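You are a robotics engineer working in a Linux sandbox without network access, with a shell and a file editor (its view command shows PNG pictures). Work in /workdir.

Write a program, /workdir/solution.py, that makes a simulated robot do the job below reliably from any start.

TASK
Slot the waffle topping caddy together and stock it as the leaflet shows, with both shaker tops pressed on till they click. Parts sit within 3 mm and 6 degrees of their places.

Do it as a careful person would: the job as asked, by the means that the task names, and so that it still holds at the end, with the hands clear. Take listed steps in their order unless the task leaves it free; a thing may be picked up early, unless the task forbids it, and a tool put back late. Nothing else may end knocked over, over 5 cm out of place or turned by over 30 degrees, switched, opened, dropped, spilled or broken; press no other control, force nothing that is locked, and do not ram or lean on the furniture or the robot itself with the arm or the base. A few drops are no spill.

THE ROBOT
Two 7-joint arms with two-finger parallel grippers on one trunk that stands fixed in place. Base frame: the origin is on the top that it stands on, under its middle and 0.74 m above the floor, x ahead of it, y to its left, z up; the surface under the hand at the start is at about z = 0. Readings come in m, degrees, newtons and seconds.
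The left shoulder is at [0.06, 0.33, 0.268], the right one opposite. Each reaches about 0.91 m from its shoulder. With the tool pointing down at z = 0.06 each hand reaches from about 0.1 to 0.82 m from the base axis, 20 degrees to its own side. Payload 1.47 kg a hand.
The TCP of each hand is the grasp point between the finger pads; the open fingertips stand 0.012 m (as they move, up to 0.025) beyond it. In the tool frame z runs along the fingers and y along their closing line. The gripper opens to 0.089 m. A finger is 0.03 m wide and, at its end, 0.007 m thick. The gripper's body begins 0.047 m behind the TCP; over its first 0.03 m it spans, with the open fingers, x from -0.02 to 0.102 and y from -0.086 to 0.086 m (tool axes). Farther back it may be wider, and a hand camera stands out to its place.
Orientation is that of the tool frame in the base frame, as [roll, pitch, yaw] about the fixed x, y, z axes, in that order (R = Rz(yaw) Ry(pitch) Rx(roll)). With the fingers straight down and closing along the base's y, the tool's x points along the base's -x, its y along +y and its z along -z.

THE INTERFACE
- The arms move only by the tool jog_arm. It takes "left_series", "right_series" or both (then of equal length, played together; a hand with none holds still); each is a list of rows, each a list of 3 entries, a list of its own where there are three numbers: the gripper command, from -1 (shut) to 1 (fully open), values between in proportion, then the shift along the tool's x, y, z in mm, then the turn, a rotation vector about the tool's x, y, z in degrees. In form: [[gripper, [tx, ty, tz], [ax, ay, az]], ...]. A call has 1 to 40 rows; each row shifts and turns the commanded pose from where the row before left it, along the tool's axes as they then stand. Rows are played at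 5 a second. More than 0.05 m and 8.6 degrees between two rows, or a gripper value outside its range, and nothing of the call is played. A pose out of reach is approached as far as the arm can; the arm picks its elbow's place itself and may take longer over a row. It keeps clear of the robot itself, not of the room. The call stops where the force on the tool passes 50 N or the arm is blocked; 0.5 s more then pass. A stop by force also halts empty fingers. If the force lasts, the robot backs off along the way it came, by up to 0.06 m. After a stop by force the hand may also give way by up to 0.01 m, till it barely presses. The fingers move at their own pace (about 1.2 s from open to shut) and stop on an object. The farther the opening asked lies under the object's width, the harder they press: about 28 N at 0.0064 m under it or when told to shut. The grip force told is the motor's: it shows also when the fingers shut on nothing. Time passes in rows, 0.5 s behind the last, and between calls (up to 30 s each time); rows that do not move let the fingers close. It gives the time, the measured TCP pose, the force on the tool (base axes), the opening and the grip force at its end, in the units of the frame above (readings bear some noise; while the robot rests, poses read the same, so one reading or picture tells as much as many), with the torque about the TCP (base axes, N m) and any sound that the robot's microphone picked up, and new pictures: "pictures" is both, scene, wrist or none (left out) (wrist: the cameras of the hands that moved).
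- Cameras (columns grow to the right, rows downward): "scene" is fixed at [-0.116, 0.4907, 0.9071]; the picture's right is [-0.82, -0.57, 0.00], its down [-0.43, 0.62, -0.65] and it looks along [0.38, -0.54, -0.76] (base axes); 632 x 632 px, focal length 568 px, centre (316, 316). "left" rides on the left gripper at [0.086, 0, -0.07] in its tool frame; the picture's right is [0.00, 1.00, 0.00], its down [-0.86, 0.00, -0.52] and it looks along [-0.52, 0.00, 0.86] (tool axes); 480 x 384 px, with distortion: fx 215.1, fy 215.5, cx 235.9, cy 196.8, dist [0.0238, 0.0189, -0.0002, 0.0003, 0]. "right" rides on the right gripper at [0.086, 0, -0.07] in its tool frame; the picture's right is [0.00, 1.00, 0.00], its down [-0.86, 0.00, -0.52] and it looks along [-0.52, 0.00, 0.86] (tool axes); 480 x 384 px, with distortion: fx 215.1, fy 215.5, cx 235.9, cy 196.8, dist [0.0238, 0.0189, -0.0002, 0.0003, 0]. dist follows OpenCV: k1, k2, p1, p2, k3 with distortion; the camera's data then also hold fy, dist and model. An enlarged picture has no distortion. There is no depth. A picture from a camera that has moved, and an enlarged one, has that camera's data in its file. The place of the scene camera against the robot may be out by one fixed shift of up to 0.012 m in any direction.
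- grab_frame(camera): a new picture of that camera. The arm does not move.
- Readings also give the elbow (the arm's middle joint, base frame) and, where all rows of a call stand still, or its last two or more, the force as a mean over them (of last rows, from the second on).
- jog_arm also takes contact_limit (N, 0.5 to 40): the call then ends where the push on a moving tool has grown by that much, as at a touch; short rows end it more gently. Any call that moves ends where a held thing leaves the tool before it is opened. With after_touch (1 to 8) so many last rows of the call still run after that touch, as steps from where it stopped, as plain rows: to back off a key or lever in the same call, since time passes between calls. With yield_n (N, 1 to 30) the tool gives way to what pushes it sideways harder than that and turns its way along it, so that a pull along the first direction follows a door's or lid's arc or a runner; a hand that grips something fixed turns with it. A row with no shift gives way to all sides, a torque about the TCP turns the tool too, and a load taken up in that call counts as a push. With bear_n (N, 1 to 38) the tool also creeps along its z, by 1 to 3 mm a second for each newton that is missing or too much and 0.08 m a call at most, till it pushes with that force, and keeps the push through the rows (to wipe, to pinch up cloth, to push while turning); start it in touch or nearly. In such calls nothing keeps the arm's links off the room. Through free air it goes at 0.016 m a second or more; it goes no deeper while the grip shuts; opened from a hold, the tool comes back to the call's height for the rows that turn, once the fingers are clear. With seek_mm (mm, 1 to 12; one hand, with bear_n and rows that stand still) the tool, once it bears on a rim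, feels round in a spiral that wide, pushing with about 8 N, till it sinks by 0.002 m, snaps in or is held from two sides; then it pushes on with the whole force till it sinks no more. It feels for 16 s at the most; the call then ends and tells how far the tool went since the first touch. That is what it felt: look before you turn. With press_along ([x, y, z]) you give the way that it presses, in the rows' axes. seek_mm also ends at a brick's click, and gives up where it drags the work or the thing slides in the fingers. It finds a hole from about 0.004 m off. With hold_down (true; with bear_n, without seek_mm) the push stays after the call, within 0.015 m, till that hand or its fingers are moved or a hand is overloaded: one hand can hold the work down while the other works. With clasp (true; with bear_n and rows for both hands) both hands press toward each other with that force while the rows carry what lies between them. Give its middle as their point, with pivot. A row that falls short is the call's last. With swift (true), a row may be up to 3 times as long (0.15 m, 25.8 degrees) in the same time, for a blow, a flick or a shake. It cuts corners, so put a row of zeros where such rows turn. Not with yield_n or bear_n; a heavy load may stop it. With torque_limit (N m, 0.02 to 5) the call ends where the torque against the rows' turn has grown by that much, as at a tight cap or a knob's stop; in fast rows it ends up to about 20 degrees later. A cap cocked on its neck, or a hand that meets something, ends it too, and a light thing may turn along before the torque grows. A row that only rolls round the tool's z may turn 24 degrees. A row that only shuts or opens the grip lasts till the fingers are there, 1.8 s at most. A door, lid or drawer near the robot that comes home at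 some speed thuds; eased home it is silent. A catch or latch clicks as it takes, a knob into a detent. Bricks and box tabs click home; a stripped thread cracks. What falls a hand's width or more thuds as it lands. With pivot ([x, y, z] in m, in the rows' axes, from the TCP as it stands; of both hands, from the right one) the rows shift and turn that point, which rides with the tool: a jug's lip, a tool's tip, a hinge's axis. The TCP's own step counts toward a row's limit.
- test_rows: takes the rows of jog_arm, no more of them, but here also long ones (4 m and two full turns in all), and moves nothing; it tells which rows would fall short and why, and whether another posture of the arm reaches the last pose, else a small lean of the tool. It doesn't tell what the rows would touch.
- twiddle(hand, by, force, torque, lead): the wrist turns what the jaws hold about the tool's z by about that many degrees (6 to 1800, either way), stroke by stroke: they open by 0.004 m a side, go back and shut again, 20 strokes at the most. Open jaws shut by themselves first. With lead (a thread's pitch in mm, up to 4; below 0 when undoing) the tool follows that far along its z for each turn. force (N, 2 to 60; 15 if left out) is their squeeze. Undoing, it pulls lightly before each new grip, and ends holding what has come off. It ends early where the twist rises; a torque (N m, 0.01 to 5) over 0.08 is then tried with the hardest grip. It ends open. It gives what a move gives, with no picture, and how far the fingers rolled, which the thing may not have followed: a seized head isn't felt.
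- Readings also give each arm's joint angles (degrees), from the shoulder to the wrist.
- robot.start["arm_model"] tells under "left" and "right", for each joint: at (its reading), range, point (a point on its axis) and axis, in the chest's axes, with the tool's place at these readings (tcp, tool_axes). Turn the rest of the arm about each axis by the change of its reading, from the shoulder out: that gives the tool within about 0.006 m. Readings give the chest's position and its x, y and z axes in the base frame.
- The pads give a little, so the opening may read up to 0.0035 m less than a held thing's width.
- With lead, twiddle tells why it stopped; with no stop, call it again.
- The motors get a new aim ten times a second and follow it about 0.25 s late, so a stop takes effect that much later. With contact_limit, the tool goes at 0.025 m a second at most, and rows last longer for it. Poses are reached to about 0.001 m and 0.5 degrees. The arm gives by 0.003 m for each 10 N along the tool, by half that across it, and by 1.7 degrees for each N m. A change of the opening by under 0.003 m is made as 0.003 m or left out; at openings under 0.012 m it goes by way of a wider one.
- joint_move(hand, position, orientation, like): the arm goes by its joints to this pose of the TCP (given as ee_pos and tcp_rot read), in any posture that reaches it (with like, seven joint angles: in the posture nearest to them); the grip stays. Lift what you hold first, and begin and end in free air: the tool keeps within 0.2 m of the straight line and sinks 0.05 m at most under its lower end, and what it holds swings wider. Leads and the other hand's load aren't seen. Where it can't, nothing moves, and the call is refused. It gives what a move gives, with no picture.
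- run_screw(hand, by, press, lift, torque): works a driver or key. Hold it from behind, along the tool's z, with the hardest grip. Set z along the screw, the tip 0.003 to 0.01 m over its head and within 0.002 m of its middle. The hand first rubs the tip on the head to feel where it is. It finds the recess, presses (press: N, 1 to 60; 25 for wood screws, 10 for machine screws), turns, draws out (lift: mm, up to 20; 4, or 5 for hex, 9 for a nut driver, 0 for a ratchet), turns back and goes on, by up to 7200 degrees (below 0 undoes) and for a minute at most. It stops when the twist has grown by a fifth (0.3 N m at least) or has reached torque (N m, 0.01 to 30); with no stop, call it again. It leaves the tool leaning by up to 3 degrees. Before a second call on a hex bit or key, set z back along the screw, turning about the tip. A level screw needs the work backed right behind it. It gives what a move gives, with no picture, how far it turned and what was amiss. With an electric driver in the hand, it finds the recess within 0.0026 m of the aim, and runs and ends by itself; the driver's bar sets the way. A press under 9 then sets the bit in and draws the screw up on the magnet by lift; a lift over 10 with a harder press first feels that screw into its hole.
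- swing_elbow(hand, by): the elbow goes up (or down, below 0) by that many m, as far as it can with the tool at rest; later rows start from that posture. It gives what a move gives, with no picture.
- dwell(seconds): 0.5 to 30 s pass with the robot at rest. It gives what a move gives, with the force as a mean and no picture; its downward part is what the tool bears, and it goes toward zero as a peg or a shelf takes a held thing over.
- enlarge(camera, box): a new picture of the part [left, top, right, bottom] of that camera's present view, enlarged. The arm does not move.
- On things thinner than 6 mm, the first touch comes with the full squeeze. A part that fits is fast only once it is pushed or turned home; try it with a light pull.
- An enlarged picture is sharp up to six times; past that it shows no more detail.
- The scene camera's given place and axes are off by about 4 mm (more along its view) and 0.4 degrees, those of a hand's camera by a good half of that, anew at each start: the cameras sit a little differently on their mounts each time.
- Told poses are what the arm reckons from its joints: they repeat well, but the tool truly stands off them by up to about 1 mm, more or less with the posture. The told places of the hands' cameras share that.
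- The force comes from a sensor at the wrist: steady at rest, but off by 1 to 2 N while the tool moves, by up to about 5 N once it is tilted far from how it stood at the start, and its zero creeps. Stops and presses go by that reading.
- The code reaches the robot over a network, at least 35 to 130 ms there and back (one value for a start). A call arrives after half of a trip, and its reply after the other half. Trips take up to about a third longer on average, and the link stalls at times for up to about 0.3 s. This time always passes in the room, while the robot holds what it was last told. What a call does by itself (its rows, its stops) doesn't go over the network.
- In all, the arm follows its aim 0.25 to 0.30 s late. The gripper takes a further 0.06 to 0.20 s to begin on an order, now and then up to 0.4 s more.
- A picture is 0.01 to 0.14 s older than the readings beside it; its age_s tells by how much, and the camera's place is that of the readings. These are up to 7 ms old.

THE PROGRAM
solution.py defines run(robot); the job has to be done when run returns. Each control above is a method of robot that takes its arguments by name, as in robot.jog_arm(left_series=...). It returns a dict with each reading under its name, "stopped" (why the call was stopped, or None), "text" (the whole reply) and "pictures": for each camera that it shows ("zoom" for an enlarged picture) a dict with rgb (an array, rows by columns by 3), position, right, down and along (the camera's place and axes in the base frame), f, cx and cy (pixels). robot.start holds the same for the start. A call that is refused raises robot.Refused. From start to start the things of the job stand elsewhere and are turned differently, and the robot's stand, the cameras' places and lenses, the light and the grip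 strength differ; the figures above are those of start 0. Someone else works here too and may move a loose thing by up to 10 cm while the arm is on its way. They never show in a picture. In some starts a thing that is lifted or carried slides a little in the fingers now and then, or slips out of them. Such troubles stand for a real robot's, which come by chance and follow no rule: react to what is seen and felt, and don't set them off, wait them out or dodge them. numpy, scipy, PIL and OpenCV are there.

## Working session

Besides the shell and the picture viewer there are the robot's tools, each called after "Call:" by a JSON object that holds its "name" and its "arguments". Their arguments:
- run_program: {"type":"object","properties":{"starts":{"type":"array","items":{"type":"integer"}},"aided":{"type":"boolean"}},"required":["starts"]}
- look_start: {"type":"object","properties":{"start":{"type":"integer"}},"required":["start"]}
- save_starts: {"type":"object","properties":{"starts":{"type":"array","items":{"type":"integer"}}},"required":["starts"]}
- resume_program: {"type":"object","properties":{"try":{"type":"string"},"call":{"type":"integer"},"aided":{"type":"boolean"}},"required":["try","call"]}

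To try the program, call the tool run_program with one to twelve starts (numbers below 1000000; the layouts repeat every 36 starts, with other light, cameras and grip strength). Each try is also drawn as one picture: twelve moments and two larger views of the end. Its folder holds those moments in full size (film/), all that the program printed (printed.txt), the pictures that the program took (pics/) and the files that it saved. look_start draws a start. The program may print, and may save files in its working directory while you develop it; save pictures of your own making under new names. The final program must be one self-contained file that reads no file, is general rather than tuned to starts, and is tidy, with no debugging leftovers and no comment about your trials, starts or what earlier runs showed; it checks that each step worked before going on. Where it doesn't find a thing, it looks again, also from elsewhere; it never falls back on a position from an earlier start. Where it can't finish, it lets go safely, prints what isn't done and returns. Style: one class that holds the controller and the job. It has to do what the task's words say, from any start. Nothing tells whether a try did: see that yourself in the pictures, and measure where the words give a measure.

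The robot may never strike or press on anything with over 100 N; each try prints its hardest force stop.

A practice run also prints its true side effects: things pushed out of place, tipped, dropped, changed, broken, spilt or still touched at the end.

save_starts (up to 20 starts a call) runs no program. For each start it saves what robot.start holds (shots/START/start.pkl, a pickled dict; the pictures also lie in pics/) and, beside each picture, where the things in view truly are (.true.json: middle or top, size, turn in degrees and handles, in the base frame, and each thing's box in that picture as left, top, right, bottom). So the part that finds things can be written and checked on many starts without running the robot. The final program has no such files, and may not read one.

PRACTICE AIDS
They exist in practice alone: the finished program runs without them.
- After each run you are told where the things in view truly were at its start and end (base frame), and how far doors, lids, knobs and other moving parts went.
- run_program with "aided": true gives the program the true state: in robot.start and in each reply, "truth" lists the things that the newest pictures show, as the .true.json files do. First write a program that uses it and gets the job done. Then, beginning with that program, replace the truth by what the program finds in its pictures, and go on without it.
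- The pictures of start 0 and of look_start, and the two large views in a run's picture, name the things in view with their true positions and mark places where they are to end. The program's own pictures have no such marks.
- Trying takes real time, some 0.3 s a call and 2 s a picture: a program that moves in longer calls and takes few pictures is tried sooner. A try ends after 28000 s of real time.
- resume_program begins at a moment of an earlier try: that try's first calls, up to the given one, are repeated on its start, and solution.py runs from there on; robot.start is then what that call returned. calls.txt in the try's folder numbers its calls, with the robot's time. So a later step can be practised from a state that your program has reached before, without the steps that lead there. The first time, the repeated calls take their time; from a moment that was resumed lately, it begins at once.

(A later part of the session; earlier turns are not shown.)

```bash
cd /workdir; cmp solution.py tmp/solution_056.py && echo same; python -m pyflakes solution.py 2>&1 | head; grep -n "truth\|open(\|pickle\|imwrite\|print(" solution.py; sed -n 420,900p solution.py
```

```text
same
python3.13: No module named pyflakes
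1810:                print(f"Trying again, as {trouble}.")
1831:            print(f"Stopped, as {trouble}. Not done: {', '.join(remaining)}.")
        """Bearing and distance of a tool pose from the shoulder, and the tool's yaw against that bearing."""
        offset = pose[:2, 3] - self.shoulder[hand][:2]
        return bearing(offset), norm(offset), wrapped(bearing(pose[:, 0]) - bearing(offset))

    def around_shoulder(self, hand, azimuth, radius, height, twist=0.0):
        x, y, _ = self.shoulder[hand]
        return frame(x, y, height, azimuth) @ frame(radius, 0, 0, twist)

    def arc(self, hand, start, end):
        """A way between two poses that swings round the shoulder and keeps the wrist within its range."""
        first, last = (np.r_[self.polar(hand, pose), pose[2, 3]] for pose in (start, end))
        count = int(np.max(np.abs(last - first) / (15, 150, 45, 300))) + 1
        way = []
        for part in np.arange(1, count) / count:
            azimuth, radius, twist, height = first + part * (last - first)
            way.append(self.around_shoulder(hand, azimuth, radius, height, twist) @ tilt_between(start, end, part))
        return way + [end]

    def rise(self, hand):
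        """Takes a hand straight up as far as the robot's shoulders let it, then out from them and up to where it can fly."""
        if self.aim[hand][2, 3] < 225:
            self.move(hand, [at_height(self.aim[hand], 230)], 20)
        if self.aim[hand][2, 3] < FLIGHT_HEIGHT - 80:
            out = self.eased(self.aim[hand])
            azimuth, radius, twist = self.polar(hand, out)
            self.move(hand, [out, self.eased(self.around_shoulder(hand, azimuth, min(radius, 580), FLIGHT_HEIGHT - 40, twist) @ tilt_of(out))])
        if self.aim[hand][2, 3] < 225:
            raise RuntimeError(f"the {hand} hand can't rise")

    def fly(self, hand, pose):
        """Takes a hand to a pose high over the table, if it is empty or will lie low with the elbow up over the line to it."""
        self.rise(hand)
        (azimuth, _, twist), (first_azimuth, _, first_twist) = self.polar(hand, pose), self.polar(hand, self.aim[hand])
        if abs(azimuth - first_azimuth) > 105:
            halfway = self.around_shoulder(hand, (azimuth + first_azimuth) / 2, 400, FLIGHT_HEIGHT, (twist + first_twist) / 2)
            if not self.fly(hand, halfway @ pointing_down(0)):
                return False
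        roll = np.degrees(np.arcsin(pose[2, 0])) * np.sin(np.radians(twist)) * lies_low(pose)
        like = [MIRROR[hand] * azimuth, -20 + abs(roll) / 3, 0, 115, MIRROR[hand] * roll, 75, -MIRROR[hand] * np.clip(twist + roll / 2, -170, 170)]
        angles, before = Rotation.from_matrix(pose[:3, :3]).as_euler("xyz", degrees=True), self.tool(hand)
        if not self.load[hand] or lies_low(pose):
            with suppress(self.robot.Refused):
                self.reading = self.robot.joint_move(hand=hand, position=(pose[:3, 3] / 1000).tolist(),
                                                     orientation=angles.tolist(), like=[float(a) for a in like])
                self.aim[hand] = self.tool(hand)
                return self.follow_load(hand, before)
        way = self.arc(hand, self.aim[hand], pose) + [pose]
        return self.reaches(hand, way) and self.move(hand, way)

    def park(self, hand):
        """Swings an arm out to its own side, away from the work."""
        pose = self.around_shoulder(hand, -115 * MIRROR[hand], 450, 420) @ pointing_down(0)
        if apart(pose, self.tool(hand)) > 20 and not self.fly(hand, pose):
            raise RuntimeError(f"the {hand} arm doesn't get out of the way")

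    def use(self, hand):
        """Makes room for an arm."""
        self.park(HANDS[1 - HANDS.index(hand)])
        self.hand = hand

    def wait(self, seconds):
        self.reading = self.robot.dwell(seconds=seconds)

    # ---------------------------------------------------------------- planning

    @staticmethod
    def gripper_parts(gap):
        """Points that fill the fingers, their knuckles and the gripper's housing, in the tool frame."""
        tip, inner, elbow = tip_reach(gap), gap / 2, 53 + 0.39 * gap
        finger = np.vstack([box_points((-15, 15), (inner, inner + 7), (tip - 38, tip), 9),
                            box_points((-8.5, 8.5), (inner + 7, inner + 13), (tip - 38, tip - 9), 9)])
        knuckle = np.vstack([box_points((-7, 7), (50, elbow), (-52, -41), 9),
                             *(np.linspace((x, inner + 13, tip - 38), (x, elbow, -41), 7) for x in (-8, 8))])
        return [finger, knuckle, finger * (1, -1, 1), knuckle * (1, -1, 1), edged_box((-20, 28), (-50, 50), (-77, -46))]

    def hand_points(self, gap):
        """Points that fill the gripper, its camera, the hump on its back and the wrist, in the tool frame."""
        rims = {z: np.radians(np.arange(0, 360, 20 if z < -80 else 8)) for z in range(-80, -300, -26)}
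        wrist = [np.c_[45 * np.cos(rim), 45 * np.sin(rim), np.full(len(rim), z)] for z, rim in rims.items()]
        camera, hump = edged_box((28, 102), (-25, 25), (-95, -50)), edged_box((-57, -45), (-20, 20), (-130, -83))
        return np.vstack([*self.gripper_parts(gap), camera, hump, *wrist])

    @staticmethod
    @lru_cache
    def body_points(kind):
        """Points over the underside of a thing and the tops of its prisms, in its own frame."""
        layers = []
        for _, _, length, width, rounding, height in [(*PRISMS[kind][0][:5], 0), *PRISMS[kind]]:
            points = box_points((-length - rounding, length + rounding), (-width - rounding, width + rounding), (0, 0), 14)
            layers.append(points / (np.maximum(norm(points, axis=1, keepdims=True) / rounding, 1) if rounding else 1) + (0, 0, height))
        return np.vstack(layers)

    def prisms(self, without=(), near=None):
        """The prisms of the things that stand about: x, y, cos, sin, half length, half width, rounding, top."""
        table = []
        for thing in self.things.values():
            if thing.name not in without and not thing.lost and (near is None or norm(thing.pose[:2, 3] - near[0][:2]) < near[1]):
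                pose, shapes = thing.pose, PRISMS[thing.kind]
                if fallen(pose):
                    points = carried(pose, self.body_points(thing.kind))
                    middle, size, yaw = cv2.minAreaRect(points[:, :2].astype(np.float32))
                    pose, shapes = frame(*middle, 0, yaw), [(0, 0, size[0] / 2, size[1] / 2, 0, points[:, 2].max())]
                yaw = np.radians(bearing(pose[:, 0]))
                for x, y, length, width, rounding, height in shapes:
                    x, y, top = carried(pose, (x, y, height))
                    table.append((x, y, np.cos(yaw), np.sin(yaw), length, width, rounding, top))
        return np.reshape(table, (-1, 8))

    @staticmethod
    def separation(points, prisms):
        """For each point and prism, how far the point lies beside the prism and how far above it."""
        x, y, cos, sin, length, width, rounding, top = prisms.T
        dx, dy = points[:, :1] - x, points[:, 1:2] - y
        along, across = np.abs(cos * dx + sin * dy) - length, np.abs(cos * dy - sin * dx) - width
        beside = np.hypot(np.maximum(along, 0), np.maximum(across, 0)) + np.minimum(np.maximum(along, across), 0)
        return beside - rounding, points[:, 2:] - top

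    def relief(self, spots, prisms, far, near):
        """The height of the prisms at spots of the table, which fades between two distances from them."""
        beside, above = self.separation(spots, prisms)
        return np.max(-above * ramp(beside, far, near), 1, initial=0)

    def clearance(self, points, prisms):
        beside, above = self.separation(points, prisms)
        return np.min(np.maximum(beside, above))

    def columns(self):
        """The robot's shoulders and its mast, which leans back, as upright axes with the distance that a hand has to keep."""
        return [(self.shoulder[hand][:2], 80) for hand in HANDS] + [((x, 0), 45) for x in (0, -60, -120)]

    def column_room(self, points):
        return np.min([norm(points[:, :2] - axis, axis=1) - margin for axis, margin in self.columns()], 0)

    def table_room(self, points):
        """How far points lie from the table's edges and from things that have no part in the job."""
        cells = np.rint((points[:, :2] - WORK_AREA[0]) / MAP_STEP).astype(int)
        columns, rows = np.clip(cells, 0, np.array(self.bare_table.shape[::-1]) - 1).T
        return self.bare_table[rows, columns]

    def eased(self, pose):
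        """A tool pose moved out from the robot's columns to the nearest place where the hand can turn freely."""
        shifts = np.mgrid[0:201:10, -200:201:10].reshape(2, -1).T
        free = self.column_room(pose[:2, 3] + shifts) > 140
        return shifted(pose, *shifts[np.argmin(norm(shifts, axis=1) + 1000 * ~free)])

    def heights_needed(self, poses, points, prisms, margin):
        """How high each of some tool poses has to be for points of the tool frame to clear the table by a margin and all prisms by two."""
        heights = []
        for pose in poses:
            swept = carried(at_height(pose, 0), points)
            beside, above = self.separation(swept, prisms)
            heights.append(margin - np.min(above[beside < margin] - margin, initial=swept[:, 2].min()))
        return np.array(heights)

    def route(self, hand, start, end, points, prisms):
        """A way from one pose to another that rises as far as points of the tool frame need to pass over all prisms."""
        def across(first, last):
            if apart(first, last) < 40 and norm(rotation_vector(inverse(first) @ last)) < 10:
                return [first, last]
            return [first, self.eased(first), *self.arc(hand, self.eased(first), self.eased(last)), last]

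        level = across(at_height(start, 0), at_height(end, 0))
        safe = self.heights_needed(subdivided(level, 20), points, prisms, 18 if len(level) > 2 else 2).max()
        if min(slant(start), slant(end)) < 140:
            safe = max(safe, 260)
        return across(*(at_height(pose, max(safe, pose[2, 3])) for pose in (start, end))) + [end]

    def harm_map(self, hand, end, places, yaws):
        """For each yaw of the tool and each place, the harm that it would do if the load fell there."""
        thing, spots, shape = self.load[hand], places.reshape(-1, 3), places.shape[:2]
        prisms = self.prisms((thing.name,))
        relief = self.relief(spots, prisms, 26, 6) + 1000 * (self.column_room(spots) < 15) + 120 * (self.table_room(spots) == 0)
        room = np.minimum(self.separation(spots, prisms)[0].min(1), self.table_room(spots) - 30)
        offset = (spots - self.shoulder[hand])[:, :2]
        harm = (1 if thing.kind in ROUND else 8) + 12 * ramp(room, 60, 24) + 20 * ramp(np.abs(norm(offset, axis=1) - 440), 250, 320)
        harms = []
        for yaw in yaws:
            swept = self.envelope(hand) @ (frame(yaw=yaw) @ tilt_of(end))[:3, :3].T
            swept = swept[np.argsort(swept[:, 2])]
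            cells, lowest = np.unique(np.rint(swept[:, :2] / WAY_STEP).astype(int), axis=0, return_index=True)
            fall = np.max([np.roll(relief.reshape(shape), -cell, (0, 1)) - z for cell, z in zip(cells, swept[lowest, 2] - swept[0, 2])], 0)
            harms.append(fall / 8 + (harm + 300 * ramp(np.abs(wrapped(yaw - bearing(offset.T))), 150, 175)).reshape(shape))
        return np.array(harms)

    def low_way(self, hand, end):
        """A way that keeps a load low and over bare table, where a fall does least harm."""
        start = self.aim[hand]
        ends = np.array([(bearing(pose[:, 0]) % 360, *pose[:2, 3]) for pose in (start, end)])
        low, high, step = np.r_[0, ends.min(0)[1:] - 260], ends.max(0) + 260, (15, WAY_STEP, WAY_STEP)
        places = np.moveaxis(np.mgrid[low[1]:high[1]:WAY_STEP, low[2]:high[2]:WAY_STEP, 0:1], 0, -1)[:, :, 0]
        cells = cheapest_path(self.harm_map(hand, end, places, range(0, 360, 15)), *np.rint((ends - low) / step).astype(int))
        track = np.vstack([ends[0], ends[0], low + cells[1:-1] * step, ends[1], ends[1]])
        track[:, 0] = np.unwrap(track[:, 0], period=360)
        for _ in range(4):
            track[1:-1] = (track[:-2] + 2 * track[1:-1] + track[2:]) / 4
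        poses = [frame(x, y, 0, yaw) @ tilt_between(start, end, index / (len(track) - 1)) for index, (yaw, x, y) in enumerate(track)]
        needed = self.heights_needed(poses, self.envelope(hand), self.prisms((self.load[hand].name,)), 12)
        steps = np.abs(np.arange(len(poses)) - np.arange(len(poses))[:, None])
        way = [at_height(pose, z) for pose, z in zip(poses, np.max(needed - 16 * np.maximum(steps - 2, 0), 1))]
        return [way[0], *way[:-1:2], way[-1], end]

    def hoist(self, hand, pose):
        """Takes a load to a pose over all that stands between; a tool that will lie low comes down with the elbow raised."""
        if lies_low(pose):
            self.overlook(hand, pose, self.polar(hand, pose)[2])
            self.fly(hand, at_height(pose, FLIGHT_HEIGHT - 100))
            with suppress(self.robot.Refused):
                self.reading = self.robot.swing_elbow(hand=hand, by=0.3)
            if pose[2, 3] < 110 and abs(self.reading[hand + "_joint angles"][-1]) < 90:
                raise RuntimeError(f"the {hand} wrist would hang under the tool")
        self.go(hand, self.way_to(hand, pose), 12 if lies_low(pose) else 35)

    def carry(self, hand, pose):
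        """Takes a load to a pose, and makes sure that it hasn't slid in the fingers before it passes near or over anything."""
        way = apart(pose, self.aim[hand]) > 40 and min(slant(pose), slant(self.aim[hand])) > 140 and self.low_way(hand, pose)
        if not way or not self.reaches(hand, way):
            return self.hoist(hand, pose)
        thing = self.load[hand]
        body, prisms = carried(inverse(self.tool(hand)) @ thing.pose, self.body_points(thing.kind)), self.prisms((thing.name,))
        room = [self.separation(carried(step, body), prisms)[0].min() for step in way]
        stops = [0]
        for index in range(3, len(way)):
            comes_near = index > stops[-1] + 5 and 4 <= min(room[index - 1:index + 3]) and room[index] < 40
            if comes_near or room[index] < 4 <= room[index - 1]:
                stops.append(index)
        for first, last in zip(stops, [*stops[1:], None]):
            if first and norm((self.measure_grasp(hand) - thing.held.grasp)[:3, 3]) > 11:
                raise RuntimeError(f"the {thing.name} has slid in the {hand} hand")
            self.go(hand, way[first:last], 35)

    def envelope(self, hand):
        """The points of a hand and of what it holds, in the tool frame."""
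        thing = self.load[hand]
        if thing:
            return self.loaded_points(thing.kind, inverse(thing.pose) @ self.tool(hand), thing.held.width)
< truncated lines 241-248 >
...isms(held))

    def strain(self, hand, pose):
        """A cost for how near a tool pose lies to the limits of the arm; a tool that lies low needs bare table under it."""
        if lies_low(pose) and self.table_room(np.linspace(pose[:3, 3], carried(pose, WRIST), 10)).min() < 60:
            return np.inf
        wrist = carried(pose, WRIST) - self.shoulder[hand]
        stretch = np.hypot(norm(wrist[:2]) - 76, wrist[2])
        _, radius, twist = self.polar(hand, pose)
        camera = norm(carried(pose, (102, 0, -70))[:2] - self.shoulder[hand][:2])
        outward = pose[:2, 2] @ wrist[:2] / norm(wrist[:2])
        forearm = self.shoulder[hand][2] + wrist[2] + 100 * min(outward, 0)
        if not 100 < stretch < 655 or camera < 85 or outward > 0.55 or forearm < 62:
            return np.inf
        excess = [(170 - stretch) / 20, (stretch - 560) / 30, (abs(twist) - 125) / 25, (170 - camera) / 40]
        return np.sum(np.maximum(excess, 0) ** 2) + abs(twist) / 400 + radius / 1000

    def in_caddy(self, pose):
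        return np.all(np.abs(carried(inverse(self.things["base"].pose), pose[:3, 3])[:2]) < (100, 64))

    def opening_for(self, thing):
        width, opening, _ = GRIPS[thing.kind]
        if self.crowded_by_board(thing) is not None:
            return width + 9
        return width + 6 if self.in_caddy(thing.pose) else opening

    def grasps(self, thing):
        """The ways to hold a thing: the tool's pose in its frame, its width there and the opening on the way to it."""
        width, _, tips = GRIPS[thing.kind]
        for lean in (0, 10, 20, 30, -10, -20):
            corner = 12 * abs(np.sin(np.radians(lean))) * (thing.kind in ROUND)
            yield frame(z=tips + corner) @ pointing_down(lean) @ frame(z=-tip_reach(width)), width, self.opening_for(thing)
        for kinds, width, opening, depth, leans, grips in SIDE_GRIPS:
            for lean, (x, z, spin) in product(leans, grips) if fallen(thing.pose) and thing.kind in kinds else ():
                yield frame(x, 0, z) @ turn(*spin) @ pointing_down(lean) @ frame(z=depth - tip_reach(width)), width, opening

    def options(self, thing, goals, hands):
        """Ways to take a thing and to set it at one of its goals, the best first."""
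        beside_board = ("board",) if self.crowded_by_board(thing) is not None else ()
        prisms = self.prisms(without=(thing.name, *beside_board))
        spins = range(0, 360, 15) if thing.kind in ROUND else (0, 180)

        def crowding(pose, hand_points, least):
            points = carried(pose, hand_points)
            room = min(self.clearance(points, prisms), points[:, 2].min() + 1 + fallen(thing.pose))
            free = self.column_room(points).min()
            if room <= least or free <= 0 or slant(pose) < 140 and self.clearance(carried(pose, [WRIST]), prisms) < 100:
                return np.inf
            return 40 / (room - least + 1) + 20 / (free + 5)

        def one_sided(goal):
            """A thing that is only laid down lies best where either hand can go on with it."""
            return abs(goal[1, 3]) / 25 * (fallen(goal) and thing.kind != "top")

        found = []
        for index, (grasp, width, opening) in enumerate(self.grasps(thing)):
            open_hand, shut_hand = self.hand_points(opening), self.hand_points(width + 5)
            if fallen(thing.pose):
                open_hand = np.vstack([open_hand, open_hand - (0, 0, self.hover_height(thing))])
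            picks = [(spin, thing.pose @ frame(yaw=spin) @ grasp) for spin in spins]
            picks = [(spin, pick) for spin, pick in picks if slant(pick) > 125]
            ends = [(hand, goal, self.strain(hand, goal @ grasp)) for hand in hands for goal in goals if picks]
            ends = [(hand, goal, end + crowding(goal @ grasp, shut_hand, -1) / 4 + one_sided(goal)) for hand, goal, end in ends if np.isfinite(end)]
            for spin, pick in picks:
                cost = crowding(pick, open_hand, -3 if self.in_caddy(thing.pose) else 1) + (180 - slant(pick)) / (3 if beside_board else 6)
                starts = {hand: cost + self.strain(hand, pick) + 0.4 * (hand != self.hand) + thing.tried.count((hand, index)) ** 3 for hand in hands}
                found += [SimpleNamespace(cost=starts[hand] + end, hand=hand, spin=spin, index=index, grasp=grasp, width=width, opening=opening, goal=goal)
                          for hand, goal, end in ends if np.isfinite(starts[hand] + end)]
        return sorted(found, key=lambda option: option.cost)

    def attitudes(self, thing):
        """How a thing is best set down, and failing that: as it lies, with either of two sides up.

        A thing that is upside down can't be stood up in one go: a top or divider is set on edge to tip over, other things come to lie.
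        """
        def resting(pose):
            return shifted(pose, z=-carried(pose, self.edges(thing.kind)[:, 0])[:, 2].min())

        if slant(thing.pose) < 135:
            yield [frame()]
        elif thing.kind in ROUND:
            yield [resting(turn(0, 71 if thing.kind == "top" else 90, 0))]
        elif thing.kind == "divider":
            yield [resting(turn(roll, 0, 0)) for roll in (142, -142)]
        if slant(thing.pose) > 45:
            level = levelled(thing.kind, thing.pose @ frame(yaw=bearing(-thing.pose[2]))) if thing.kind in ROUND else turn(90, 0, 0)
            yield [resting(level @ frame(yaw=yaw)) for yaw in (0, 180)]

    def free_spots(self, thing, attitudes):
        """Poses on the bare table near the caddy in which a thing has room round it."""
        spots = map_places(self.bare_table.shape, WORK_AREA)[::5, ::5].reshape(-1, 3)
        prisms, found = self.prisms((thing.name,)), []
        from_base, from_thing = (norm(spots - pose[:3, 3], axis=1) for pose in (self.things["base"].pose, thing.pose))
        for yaw in range(0, 360, 30):
            along = [spots + frame(yaw=yaw)[:3, 0] * PRISMS[thing.kind][0][2] * part for part in np.linspace(-1, 1, 5)]
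            room = np.min([np.minimum(self.separation(places, prisms)[0].min(1), self.table_room(places)) for places in along], 0)
            cost = from_base + from_thing / 2 + 5 * np.maximum(100 - room, 0) + 3 * np.maximum(190 - self.column_room(spots), 0)
            cost[(room < 45) | (from_base < 150)] = np.inf
            if fallen(attitudes[0]):
                cost[(room < 90) | (self.column_room(spots) < 150) | (self.column_room(spots) > 480)] = np.inf
            for _ in range(30 if fallen(thing.pose) else 8):
                if np.isfinite(cost.min()):
                    found += [frame(*spots[cost.argmin()], yaw) @ centred(thing.kind, attitude) for attitude in attitudes]
                    cost[norm(spots - spots[cost.argmin()], axis=1) < 70] = np.inf
        return found

    # ------------------------------------------------------------------ seeing

    @staticmethod
    def camera_pose(picture):
        pose = frame(*1000 * np.array(picture["position"]))
        pose[:3, :3] = Rotation.from_matrix(np.array([picture[axis] for axis in ("right", "down", "along")]).T).as_matrix()
        return pose

    def look(self, hand, points=None):
        """An undistorted picture from a hand's camera, enlarged as far as keeps the given points in it."""
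        lens = self.robot.start["pictures"][hand]
        size = np.array(lens["rgb"].shape[1::-1])
        low, high = np.zeros(2), size
        if points is not None:
            seen = carried(inverse(self.tool(hand) @ self.mount[hand]), points)
            pixels = np.clip(lens["f"] * seen[:, :2] / np.maximum(seen[:, 2:], 1) + (lens["cx"], lens["cy"]), 0, size)
            half = size / 2 * np.clip(np.max(np.ptp(pixels, axis=0) / size), 1 / 6, 1)
            middle = np.clip((pixels.min(0) + pixels.max(0)) / 2, half, size - half)
            low, high = middle - half, middle + half
        picture = self.robot.enlarge(camera=hand, box=[int(round(v)) for v in (*low, *high)])["pictures"]["zoom"]
        return self.view(hand, picture)

    def view(self, hand, picture):
        told = self.camera_pose(picture)
        return SimpleNamespace(hand=hand, rgb=np.asarray(picture["rgb"], np.float32), told=told, tool=told @ inverse(self.mount[hand]),
                               gap=self.gap(hand), f=picture["f"], centre=np.array([picture["cx"], picture["cy"]]) - 0.5)

    def camera(self, view):
        return view.told @ self.mount_error[view.hand]

    @staticmethod
    def pixels(view, seen):
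        """Where points of the camera's frame lie in a view."""
        return view.f * seen[..., :2] / np.maximum(seen[..., 2:], 1) + view.centre

    @staticmethod
    def sample(image, pixels):
        pixels = pixels.astype(np.float32)
        return cv2.remap(image, pixels[..., 0], pixels[..., 1], cv2.INTER_LINEAR, borderMode=cv2.BORDER_REPLICATE)

    def glares(self, hand):
        """Whether a camera shows the grey table so bright that pale things lose their colour and half of their edges."""
        return self.table_colour[hand].max() > np.log(215)

    def likeness(self, hand, rgb, colour, faint=False):
        """How well pixels match a colour, or a faint shade of it, from 0 to 1; colours are taken against the table's."""
        logs = np.log(rgb + 4) - self.table_colour[hand]
        light, chroma = logs[..., 1], logs[..., ::2] - logs[..., 1:2]
        saturation = norm(chroma, axis=-1)
        if colour == "table":
            return ramp(saturation, 0.11, 0.06) * ramp(light, -0.8, -0.55) * ramp(light, 0.36, 0.24)
        if colour == "white":
            return ramp(norm(chroma - (0.035, -0.055), axis=-1), 0.11, 0.07) * ramp(light, 0.1, 0.32)
        if colour == "cream":
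            return ramp(norm(chroma - (0.04, -0.08), axis=-1), 0.07, 0.04) * ramp(light, -0.1, 0.15)
        hue, tolerance, least, most = COLOURS[colour]
        if faint:
            tolerance, least = 1.3 * tolerance, 0.17
        off = np.abs(wrapped(np.degrees(np.arctan2(chroma[..., 1], chroma[..., 0])) - hue))
        return ramp(off, 1.3 * tolerance, 0.8 * tolerance) * ramp(saturation, 0.7 * least, 1.1 * least) * ramp(saturation, 1.1 * most, 0.9 * most)

    @staticmethod
    @lru_cache
    def edges(kind):
        """Points along the edges of a thing, each with its direction and the normals of the two faces that meet there."""
        if kind in PLATES:
            thickness, half = PLATES[kind]
            outline = [(-x, z) for x, z in half] + half[::-1]
            rings = np.array([[(x, y, z) for x, z in outline] for y in (-thickness / 2, thickness / 2)], float)
        else:
            angles = np.radians(np.arange(0, 360, 8))
            rings = np.array([np.c_[r * np.cos(angles), r * np.sin(angles), 0 * angles + z] for r, z in PROFILES[kind]])
        following = np.roll(rings, -1, axis=1)
        cap = np.broadcast_to(rings[-1].mean(0) - rings[0].mean(0), rings[:1].shape)
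        faces = np.concatenate([-cap, np.cross(following - rings, np.roll(rings, -1, axis=0) - rings)[:-1], cap])
        faces /= norm(faces, axis=-1, keepdims=True)
        sides = faces[1:-1]
        lines = np.concatenate([np.stack([following, rings, faces[:-1], faces[1:]], 2).reshape(-1, 4, 3),
                                np.stack([rings[:-1], rings[1:], np.roll(sides, 1, axis=1), sides], 2).reshape(-1, 4, 3)])
        if kind == "base":
            corners = np.array([(x * INNER_X, y * INNER_Y, RIM) for x, y in ((1, 1), (-1, 1), (-1, -1), (1, -1))])
            inner = [(b, a, (0, 0, 1), np.cross((0, 0, 1), b - a) / norm(b - a)) for a, b in zip(corners, np.roll(corners, -1, 0))]
            lines = np.concatenate([lines, inner])
        found = []
        for start, end, one, other in lines:
            length = norm(end - start)
            count = max(int(length / (1.2 if length < 20 and kind in PLATES else 3)), 1) * bool(start[0] or end[0])
            found += [(start + (end - start) * (i + 0.5) / count, (end - start) / length, one, other) for i in range(count)]
        return np.array(found)

    @staticmethod
    @lru_cache
    def section(kind):
        """A map, four cells to the mm, of the half outline of a thing."""
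        half = PLATES[kind][1] if kind in PLATES else PROFILES[kind]
        corners = np.rint(4 * (np.array([(0, half[0][1]), *half, (0, half[-1][1])]) + (0, 1))).astype(np.int32)
        return cv2.erode(cv2.fillPoly(np.zeros((560, 560), np.uint8), [corners], 1), np.ones((3, 3))) > 0

    def within(self, kind, points):
        """Which points of a thing's own frame lie inside it."""
        x, y, z = np.moveaxis(points, -1, 0)
        cells = np.clip(np.rint(4 * np.array([z + 1, np.abs(x) if kind in PLATES else np.hypot(x, y)])), 0, 559).astype(int)
        return self.section(kind)[tuple(cells)] & (kind in ROUND or np.abs(y) < PLATES[kind][0] / 2 - 0.3)

    def hidden(self, view, thing, pose, points):
        """Which points of a thing are hidden in a view by the gripper, by other things or by the thing itself."""
        eye = carried(inverse(pose), self.camera(view)[:3, 3])
        rays = points[:, None] + np.linspace(0.1, 1, 30)[:, None] ** 2 * (eye - points)[:, None]
        x, y, z = np.moveaxis(carried(inverse(view.tool) @ pose, rays), -1, 0)
        outward = np.abs(y) - view.gap / 2
        ends = tip_reach(view.gap) + 3 - 36 * (outward > 15) - 0.6 * np.maximum(outward - 15, 0)
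        covered = (np.abs(x) < 18) & (outward > -1.5) & (z < ends) | (x < 40) & (z < -42)
        covered |= (carried(pose, rays)[..., 2] < height_of("rest")) & (thing.colour == "wood" and not fallen(pose))
        prisms = self.prisms((thing.name, "rest"), near=(carried(pose, (0, 0, 0)), 350))
        beside, above = self.separation(carried(pose, rays).reshape(-1, 3), prisms)
        covered |= (np.maximum(beside, above) < -0.5).any(1).reshape(x.shape)
        return (covered | self.within(thing.kind, rays) & (thing.kind != "base")).any(1)

    def measure(self, view, thing, pose, reach):
        """Finds the edges of the picture that lie within reach of a thing's edges, square to them."""
        camera = self.camera(view)
        points, along, one, other = self.edges(thing.kind).transpose(1, 0, 2)
        sight = carried(inverse(pose), camera[:3, 3]) - points
        front = np.stack([np.sum(sight * one, 1), np.sum(sight * other, 1)]) > 0
        bend = np.sum(one * other, 1, keepdims=True)
        inner = (thing.kind == "base") & np.all(np.abs(points[:, :2]) < (99, 63), 1)
        outline = (front[0] != front[1]) | inner
        crease = front.all(0) & (bend[:, 0] < 0.9) & (thing.kind != "base")
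        to_camera = inverse(camera) @ pose
        at = self.pixels(view, carried(to_camera, points))
        keep = (outline | crease) & (np.sum(np.cross(one, other) * along, 1) > 0)
        keep &= np.all((at > 4) & (at < np.array(view.rgb.shape[1::-1]) - 5), 1)
        keep[keep] = ~self.hidden(view, thing, pose, points[keep])
```

```bash
cd /workdir; sed -n 900,1200p solution.py
```

```text
        keep[keep] = ~self.hidden(view, thing, pose, points[keep])
        if keep.sum() < 8:
            return None
        inward = np.where(front[0, :, None], bend * one - other, bend * other - one)[keep]
        points, at, outline = points[keep], at[keep], outline[keep]
        tangent = self.pixels(view, carried(to_camera, points + along[keep])) - at
        length = norm(tangent, axis=1, keepdims=True)
        tangent /= length + 1e-9
        normal = tangent[:, ::-1] * (1, -1)
        normal *= -np.sign(np.sum(normal * (self.pixels(view, carried(to_camera, points + inward)) - at), 1, keepdims=True))
        scale = view.f / np.median(carried(to_camera, points)[:, 2])
        steps = np.arange(-int(reach * scale) - 6, int(reach * scale) + 7)
        smooth = cv2.GaussianBlur(view.rgb ** 2, (0, 0), 0.7)
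        line = at[:, None] + steps[:, None] * normal[:, None]
        linear = np.mean([self.sample(smooth, line + side * tangent[:, None]) for side in (-2, -1, 0, 1, 2)], 0)
        profile = np.sqrt(linear)
        slope = norm(np.roll(linear, -1, 1) - np.roll(linear, 1, 1), axis=2)
        before, after = np.roll(slope, 1, 1), np.roll(slope, -1, 1)
        contrast = 75 * slope / ((profile.mean(2) + 5) * (profile.mean(2) + 50))
        strength = contrast ** 2 / (contrast ** 2 + 60) * (slope >= before) * (slope > after)
        strength[:, :3] = strength[:, -3:] = 0
        if thing.colour in COLOURS:
            glare, light = ramp(profile[..., 0], 244, 252), np.log(profile.mean(2) + 4)
            like = np.maximum(self.likeness(view.hand, profile, thing.colour, faint=True), glare * (thing.colour == "wood"))
            darker = ramp(np.roll(light, 3, 1) - np.roll(light, -3, 1), 0.05, 0.3)
            gate = np.roll(like, 2, 1) * np.where(outline[:, None], np.maximum(1 - np.roll(like, -3, 1), darker), 0.7)
            strength *= np.maximum(gate, 0.6 * (thing.kind in ROUND))
        offset = steps + np.clip((after - before) / (2 * (2 * slope - before - after) + 1e-6), -0.5, 0.5)
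        return SimpleNamespace(view=view, points=points, at=at, normal=normal, scale=scale, steps=steps, offset=offset,
                               strength=strength, weight=ramp(length[:, 0] / scale, 0, 0.6))

    def match(self, views, thing, placing, spread, search=True):
        """Fits a thing's edges to views.

        placing(values) gives the thing's pose and the error of the camera's mount; spread tells how far each
        value may be from zero. Returns the values and the share of the edges that was found.
        """
        spread, values, quality = np.array(spread, float), np.zeros(len(spread)), 0.0

        def moved(m, trial):
            pose, error = placing(trial)
            return np.sum((self.pixels(m.view, carried(inverse(m.view.told @ error) @ pose, m.points)) - m.at) * m.normal, 1)

        for window in ((None, 1.5, 0.7, 0.4) if search else (3.0, 3.0, 1.5, 0.7, 0.4)):
            reach = 2 * spread.max() if window is None else 3 * window
            measured = [m for m in (self.measure(view, thing, placing(values)[0], reach) for view in views) if m]
            if not measured:
                return values, 0.0
            rates = [np.stack([moved(m, values + step) - moved(m, values) for step in np.eye(len(values)) / 10], 1) * 10 for m in measured]
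            if window is None:
                values = self.best_on_grid(measured, rates, spread)
                continue
            change = np.zeros(len(values))
            for _ in range(5):
                normal, pull, found = np.diag(3 / spread ** 2), -3 * (values / spread ** 2), []
                for m, rate in zip(measured, rates):
                    sigma = max(window * m.scale, 0.9)
                    miss = m.offset - (moved(m, values) + rate @ change)[:, None]
                    support = m.strength * np.exp(-(miss / sigma) ** 2 / 2)
                    best = np.arange(len(miss)), support.argmax(1)
                    weight = m.weight * support[best] / sigma ** 2
                    normal += rate.T @ (rate * weight[:, None])
                    pull += rate.T @ (weight * (miss[best] + rate @ change))
                    found.append(np.c_[support[best] * m.weight, m.weight])
                change = np.linalg.solve(normal, pull)
            values = values + change
            quality = np.divide(*np.vstack(found).sum(0))
        return values, quality

    @staticmethod
    def best_on_grid(measured, rates, spread):
        """The values within their spread at which the most edges are met."""
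        travel = np.sqrt(np.mean(np.vstack([rate / m.scale for m, rate in zip(measured, rates)]) ** 2, 0))
        axes = [np.linspace(-s, s, 2 * min(int(s * t / 0.7) + 1, 10) + 1) for s, t in zip(spread, travel)]
        grid = np.stack(np.meshgrid(*axes), -1).reshape(-1, len(spread))
        score = np.zeros(len(grid))
        for m, rate in zip(measured, rates):
            width = 2 * int(0.7 * m.scale) + 1
            near = cv2.GaussianBlur(cv2.dilate(m.strength, np.ones((1, width))), (2 * width + 1, 1), 0) * m.weight[:, None]
            index = np.clip(np.rint(grid @ rate.T).astype(int) - m.steps[0], 0, len(m.steps) - 1)
            score += near[np.arange(len(near)), index].sum(1)
        return grid[np.argmax(score * (1 - 0.03 * np.sum((grid / spread) ** 2, 1)))]

    def match_holes(self, view, thing, placing, spread):
        """Fits the ring of holes in a shaker top to a view, as match does with edges."""
        spread = np.array(spread, float)

        def on_face(values, pixels):
            camera = inverse(placing(values)[0] @ frame(z=height_of(thing.kind))) @ self.camera(view)
            rays = np.c_[(pixels - view.centre) / view.f, np.ones(len(pixels))] @ camera[:3, :3].T
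            return camera[:2, 3] - rays[:, :2] * camera[2, 3] / rays[:, 2:]

        size = view.f / norm(carried(placing(0 * spread)[0], (0, 0, height_of(thing.kind))) - view.told[:3, 3])
        light = np.log(view.rgb.mean(2) + 4)
        spots = cv2.GaussianBlur(light, (0, 0), 1.4 * size) - cv2.GaussianBlur(light, (0, 0), 0.5 * size)
        rows, columns = np.nonzero((spots > 0.05) & (spots == cv2.dilate(spots, np.ones((2 * int(1.2 * size) + 1,) * 2))))
        dy, dx = np.gradient(spots)
        bends = np.c_[np.gradient(dx, axis=1)[rows, columns], np.gradient(dy, axis=0)[rows, columns]]
        pixels = np.c_[columns, rows] - np.clip(np.c_[dx[rows, columns], dy[rows, columns]] / np.minimum(bends, -1e-6), -1, 1)
        pixels = pixels[(bends.max(1) < 0.2 * bends.min(1)) & (norm(on_face(0 * spread, pixels), axis=1) < 2 * spread.max() + 12)]
        if len(pixels) < 7:
            return 0 * spread, 0.0
        places = on_face(0 * spread, pixels)
        middles = box_points(*[(-2 * spread.max(), 2 * spread.max())] * 2, (0, 0), 0.5)[::2, :2]
        misses = np.abs(norm(places - middles[:, None], axis=2) - HOLE_RING)
        ring = pixels[misses[np.exp(-misses ** 2).sum(1).argmax()] < 1.3]
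        if len(ring) < 7:
            return 0 * spread, 0.0

        def residuals(values):
            holes = on_face(values, ring) @ (1, 1j)
            phase = np.mean(np.exp(12j * np.angle(holes)))
            return np.r_[np.abs(holes) - HOLE_RING, np.angle(np.exp(12j * np.angle(holes)) / phase) * HOLE_RING / 12, 0.05 * values / spread]

        values = least_squares(lambda v: np.r_[residuals(v)[:len(ring)], 0.05 * v / spread], 0 * spread, loss="soft_l1", f_scale=0.2).x
        fit = least_squares(residuals, values, loss="cauchy", f_scale=0.15)
        count = np.sum(np.hypot(*fit.fun[:2 * len(ring)].reshape(2, -1)) < 0.5)
        return fit.x, count / 12 * (count >= 7)

    def refine(self, views, thing, spread, pivot):
        """A thing's pose from views and how well it fits; spread gives its play along and about the axes of a pivot."""
        free = np.flatnonzero(spread)

        def placing(values):
            return pivot @ nudge(values @ np.eye(6)[free]) @ inverse(pivot) @ thing.pose, self.mount_error[views[0].hand]

        by_holes = thing.kind == "top" or thing.kind == "capped" and not self.load[views[0].hand]
        if by_holes and len(views) == 1 and not fallen(thing.pose):
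            values, quality = self.match_holes(views[0], thing, placing, np.array(spread)[free])
        else:
            values, quality = self.match(views, thing, placing, np.array(spread)[free], search=len(free) < 6)
        return placing(values)[0], quality * (1 + self.glares(views[0].hand))

    def look_at(self, hand, thing, margin=12):
        """A picture that is filled by a thing and a margin round it."""
        length, width = np.max([(abs(x) + a + r, abs(y) + b + r) for x, y, a, b, r, _ in PRISMS[thing.kind]], 0) + margin
        return self.look(hand, carried(thing.pose, box_points((-length, length), (-width, width), (0, height_of(thing.kind)), 999)))

    def locate(self, hand, thing, shift=10.0, spin=4.0):
        """Brings the pose of a thing that may have been shifted up to date, and tells whether the thing was there."""
        spread = (shift, shift, 7 * (hand not in self.calibrated), 0, 0, spin * (thing.kind not in ROUND or fallen(thing.pose)))
        pivot = frame(*middle_of(thing.kind, thing.pose), bearing(thing.pose[:, int(thing.kind in ROUND)]))
        pose, quality = self.refine([self.look_at(hand, thing, shift + 6)], thing, spread, pivot)
        if quality < GOOD_FIT[thing.kind] * (0.7 if fallen(pose) else 1):
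            return False
        self.note(thing, at_height(pose, thing.pose[2, 3]))
        return True

    def see_load(self, hand):
        """The pose in which a hand's camera sees its load, which may have slid and tipped in the fingers, or None."""
        thing = self.load[hand]
        view, pivot = self.look_at(hand, thing), thing.pose @ frame(z=GRIPS[thing.kind][2])
        best, least = None, GOOD_FIT[thing.kind]
        for sag, slide, pitch, odds in ((0, 6, 2, 1), (0, 12, 12, 0.76), (16, 10, 20, 0.72)):
            spread = (slide, 1, slide + 2, 0, pitch, 0.5 * (thing.kind not in ROUND))
            pose, quality = self.refine([view], posed(thing, shifted(thing.pose, z=-sag)), spread, pivot)
            if odds * quality >= least:
                best, least = pose, odds * quality
        return best

    def measure_grasp(self, hand):
        """How the hand holds its load just now: the tool's pose in the frame of the thing."""
        thing, pose = self.load[hand], self.see_load(hand)
        thing.pose = shifted(thing.pose, z=-20) if pose is None else pose @ inverse(thing.distortion)
        grasp = inverse(thing.pose) @ self.tool(hand)
        if pose is None or norm(rotation_vector(inverse(grasp) @ thing.held.grasp)) > 14:
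            raise RuntimeError(f"the {thing.name} sits askew in the {hand} hand")
        return grasp

    def calibrate(self, hand):
        """Finds how a hand's camera truly sits, from views of the base from many sides and heights."""
        base = self.things["base"]
        azimuth, _, _ = self.polar(hand, base.pose)
        over = frame(*base.pose[:2, 3], 250, azimuth)
        poses = [over @ frame(yaw=twist) @ pointing_down(0) for twist in (-120, -60, 0, 60, 120)]
        poses += [at_height(pose, 130) for pose in poses[::-1]]
        poses = [pose for pose in poses if self.strain(hand, pose) < 6
                 and self.clearance(carried(pose, self.hand_points(20)), self.prisms()) > 20]
        if len(poses) < 3:
            return
        self.use(hand)
        self.overlook(hand, base.pose)
        self.opening[hand], views = 20, []
        for pose in poses:
            way = self.way_to(hand, pose)
            if self.reaches(hand, way):
                self.go(hand, way)
                if not views and not self.locate(hand, base):
                    self.search(base)
                    return
                views.append(self.look_at(hand, base))

        def placing(values):
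            return base.pose @ frame(*values[:2], 0, values[2]), self.mount_error[hand] @ nudge(values[3:])

        for _ in range(3 * (len(views) >= 3)):
            values, quality = self.match(views, base, placing, (5, 5, 2, 3, 3, 3, 0.3, 0.3, 0.3), search=False)
            base.pose, self.mount_error[hand] = placing(values)
        if len(views) >= 3 and quality >= GOOD_FIT["base"]:
            self.calibrated.append(hand)
        else:
            self.mount_error[hand] = np.eye(4)

    # ----------------------------------------------------------------- finding

    def trust(self, view):
        """How much each pixel of a view tells: nothing where the gripper is, and most straight down."""
        rows, columns = np.indices(view.rgb.shape[:2])
        rays = np.dstack([columns - view.centre[0], rows - view.centre[1], 0 * rows + view.f])
        trust = (np.minimum(rays @ view.told[2, :3] / norm(rays, axis=2), 0) ** 2).astype(np.float32)
        for part in self.gripper_parts(view.gap):
            outline = self.pixels(view, carried(inverse(view.told) @ view.tool, part))
            cv2.fillConvexPoly(trust, cv2.convexHull(outline.astype(np.int32)), 0)
        return cv2.erode(trust, np.ones((9, 9)))

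    def homography(self, view, height, area):
        """Maps the cells of a level plane over an area, which is given by its corners, to the pixels of a view."""
        plane = inverse(self.camera(view)) @ frame(*area[0], height)
        lens = np.array([[view.f, 0, view.centre[0]], [0, view.f, view.centre[1]], [0, 0, 1]])
        return lens @ plane[:3, [0, 1, 3]] * (MAP_STEP, MAP_STEP, 1)

    def flatten(self, view, image, height, area):
        """An image of a view as it falls on a level plane."""
        size = [round(side / MAP_STEP) + 1 for side in np.subtract(area[1], area[0])]
        return cv2.warpPerspective(image.astype(np.float32), self.homography(view, height, area), size, flags=cv2.INTER_LINEAR | cv2.WARP_INVERSE_MAP)

    def learn_table_colour(self, hand, views):
        """Takes the commonest colour in front of the robot for that of the table."""
        samples = []
        for view in views:
            flat = self.flatten(view, np.dstack([np.log(view.rgb + 4), self.trust(view)]), 0, ((60, -420), (440, 420)))
            samples.append(flat[cv2.erode(flat[..., 3], np.ones((3, 3))) > 0.3, :3])
        samples = np.vstack(samples)
        middle = np.median(samples, 0)
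        for width in (0.15, 0.08, 0.05):
            off = samples - middle
            middle = np.median(samples[(np.ptp(off, axis=1) < width) & (np.abs(off[:, 1]) < 0.5)], 0)
        self.table_colour[hand] = middle.astype(np.float32)

    def colour_maps(self, views, colour, heights, area):
        """For each height, a map of the share of the views that show a colour there."""
        images = [np.dstack([self.likeness(v.hand, v.rgb, colour), np.ones(v.rgb.shape[:2])]) * self.trust(v)[..., None] for v in views]
        sums = [sum(self.flatten(view, image, height, area) for view, image in zip(views, images)) for height in heights]
        return [total[..., 0] / (total[..., 1] + 0.15) for total in sums]

    def circle_map(self, views, radius, height, area):
        """A map of how clearly the views show a level circle round each point."""
        total = 0
        for view in views:
            flat = self.flatten(view, np.dstack([np.log(cv2.GaussianBlur(view.rgb, (0, 0), 0.8).mean(2) + 4), self.trust(view)]), height, area)
            dy, dx = np.gradient(flat[..., 0])
            trust = cv2.erode(flat[..., 1], np.ones((3, 3)))
            weight = trust / (dx ** 2 + dy ** 2 + 0.02 ** 2)
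            total += np.dstack([(dx ** 2 - dy ** 2) * weight, 2 * dx * dy * weight, trust])
        y, x = np.mgrid[-9:10, -9:10] * MAP_STEP
        ring, angle = ramp(np.abs(np.hypot(x, y) - radius), 6, 2), 2 * np.arctan2(y, x)
        return sum(cv2.filter2D(total[..., i] / (total[..., 2] + 0.15), -1, ring * wave(angle) / ring.sum())
                   for i, wave in enumerate((np.cos, np.sin)))

    def candidates(self, views, thing, area, foot=0.0):
        """The likeliest poses for a standing thing: its layers show its colour, bare table is round it, and nothing else stands there."""
        layers = np.array([(x, y, 1, 0, *rest) for x, y, *rest in PATTERNS[thing.kind]], float)
        heights, colour = layers[:, -1] + foot, "table" if thing.kind == "capped" else thing.colour
        table = self.colour_maps(views, "table", [0], area)[0]
        maps = self.colour_maps(views, colour, heights, area)
        if thing.kind == "bottle":
            maps[-1:] = self.colour_maps(views, "white", heights[-1:], area)
        extent = int(np.max(np.hypot(layers[:, 4], np.abs(layers[:, 1]) + layers[:, 5]) + layers[:, 6] + 35) / MAP_STEP)
        y, x = np.mgrid[-extent:extent + 1, -extent:extent + 1] * MAP_STEP
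        best, best_yaw = np.zeros_like(table), np.zeros_like(table)
        for yaw in [0] if thing.kind in ROUND else range(-120, -59, 3) if thing.kind == "leaflet" else range(-180, 0, 4):
            beside, _ = self.separation(carried(frame(yaw=-yaw), np.c_[x.ravel(), y.ravel(), 0 * x.ravel()]), layers)
            beside = beside.T.reshape(-1, *x.shape)
            around = (beside.min(0) > 8) * (beside.min(0) < 32) * 1.0
            around /= around.sum()
            masks = [mask / mask.sum() - around * (colour != "table") for mask in ramp(beside, 2, -2)]
            score = np.prod([np.maximum(cv2.filter2D(layer, -1, mask), 0.02) for layer, mask in zip(maps, masks)], 0) ** (1 / len(maps))
            if colour == "table":
                score = ramp(score, 0.2, 0.6) * self.circle_map(views, layers[0, -2], heights[0], area)
            score *= ramp(cv2.filter2D(table, -1, around), 0.1, 0.45)
            best_yaw[score > best] = yaw
            best = np.maximum(best, score)
        places = map_places(best.shape, area)
        likely = best > 0.15
        contents = [part.name for part in self.things.values() if part.placed and thing.kind == "base"]
        room = self.separation(places[likely], self.prisms((thing.name, "rest", *contents)))[0].min(1)
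        best[likely] *= room > np.max(layers[:, 5] + layers[:, 6]) + (20 if thing.kind == "divider" else -8)
        found = []
        while best.max() > 0.15 and len(found) < 5:
            row, column = np.unravel_index(best.argmax(), best.shape)
            found.append(frame(*places[row, column, :2], foot, best_yaw[row, column]))
            cv2.circle(best, (int(column), int(row)), extent * 2 // 3, 0, -1)
        return found

    def colour_volume(self, views, thing, colour, area):
        """How far the views speak for (1) or against (-1) a colour at each cell over an area, where no known thing hides it."""
        heights = np.arange(0, 200, MAP_STEP)
        shape = self.flatten(views[0], views[0].rgb, 0, area).shape[:2]
        spots = map_places(shape, area).reshape(-1, 3)
        unlike = [other.name for other in self.things.values() if other.colour != colour]
        reliefs = np.dstack([self.relief(spots, self.prisms((thing.name, *without)), 4, 3).reshape(shape) for without in ((), unlike)])
```

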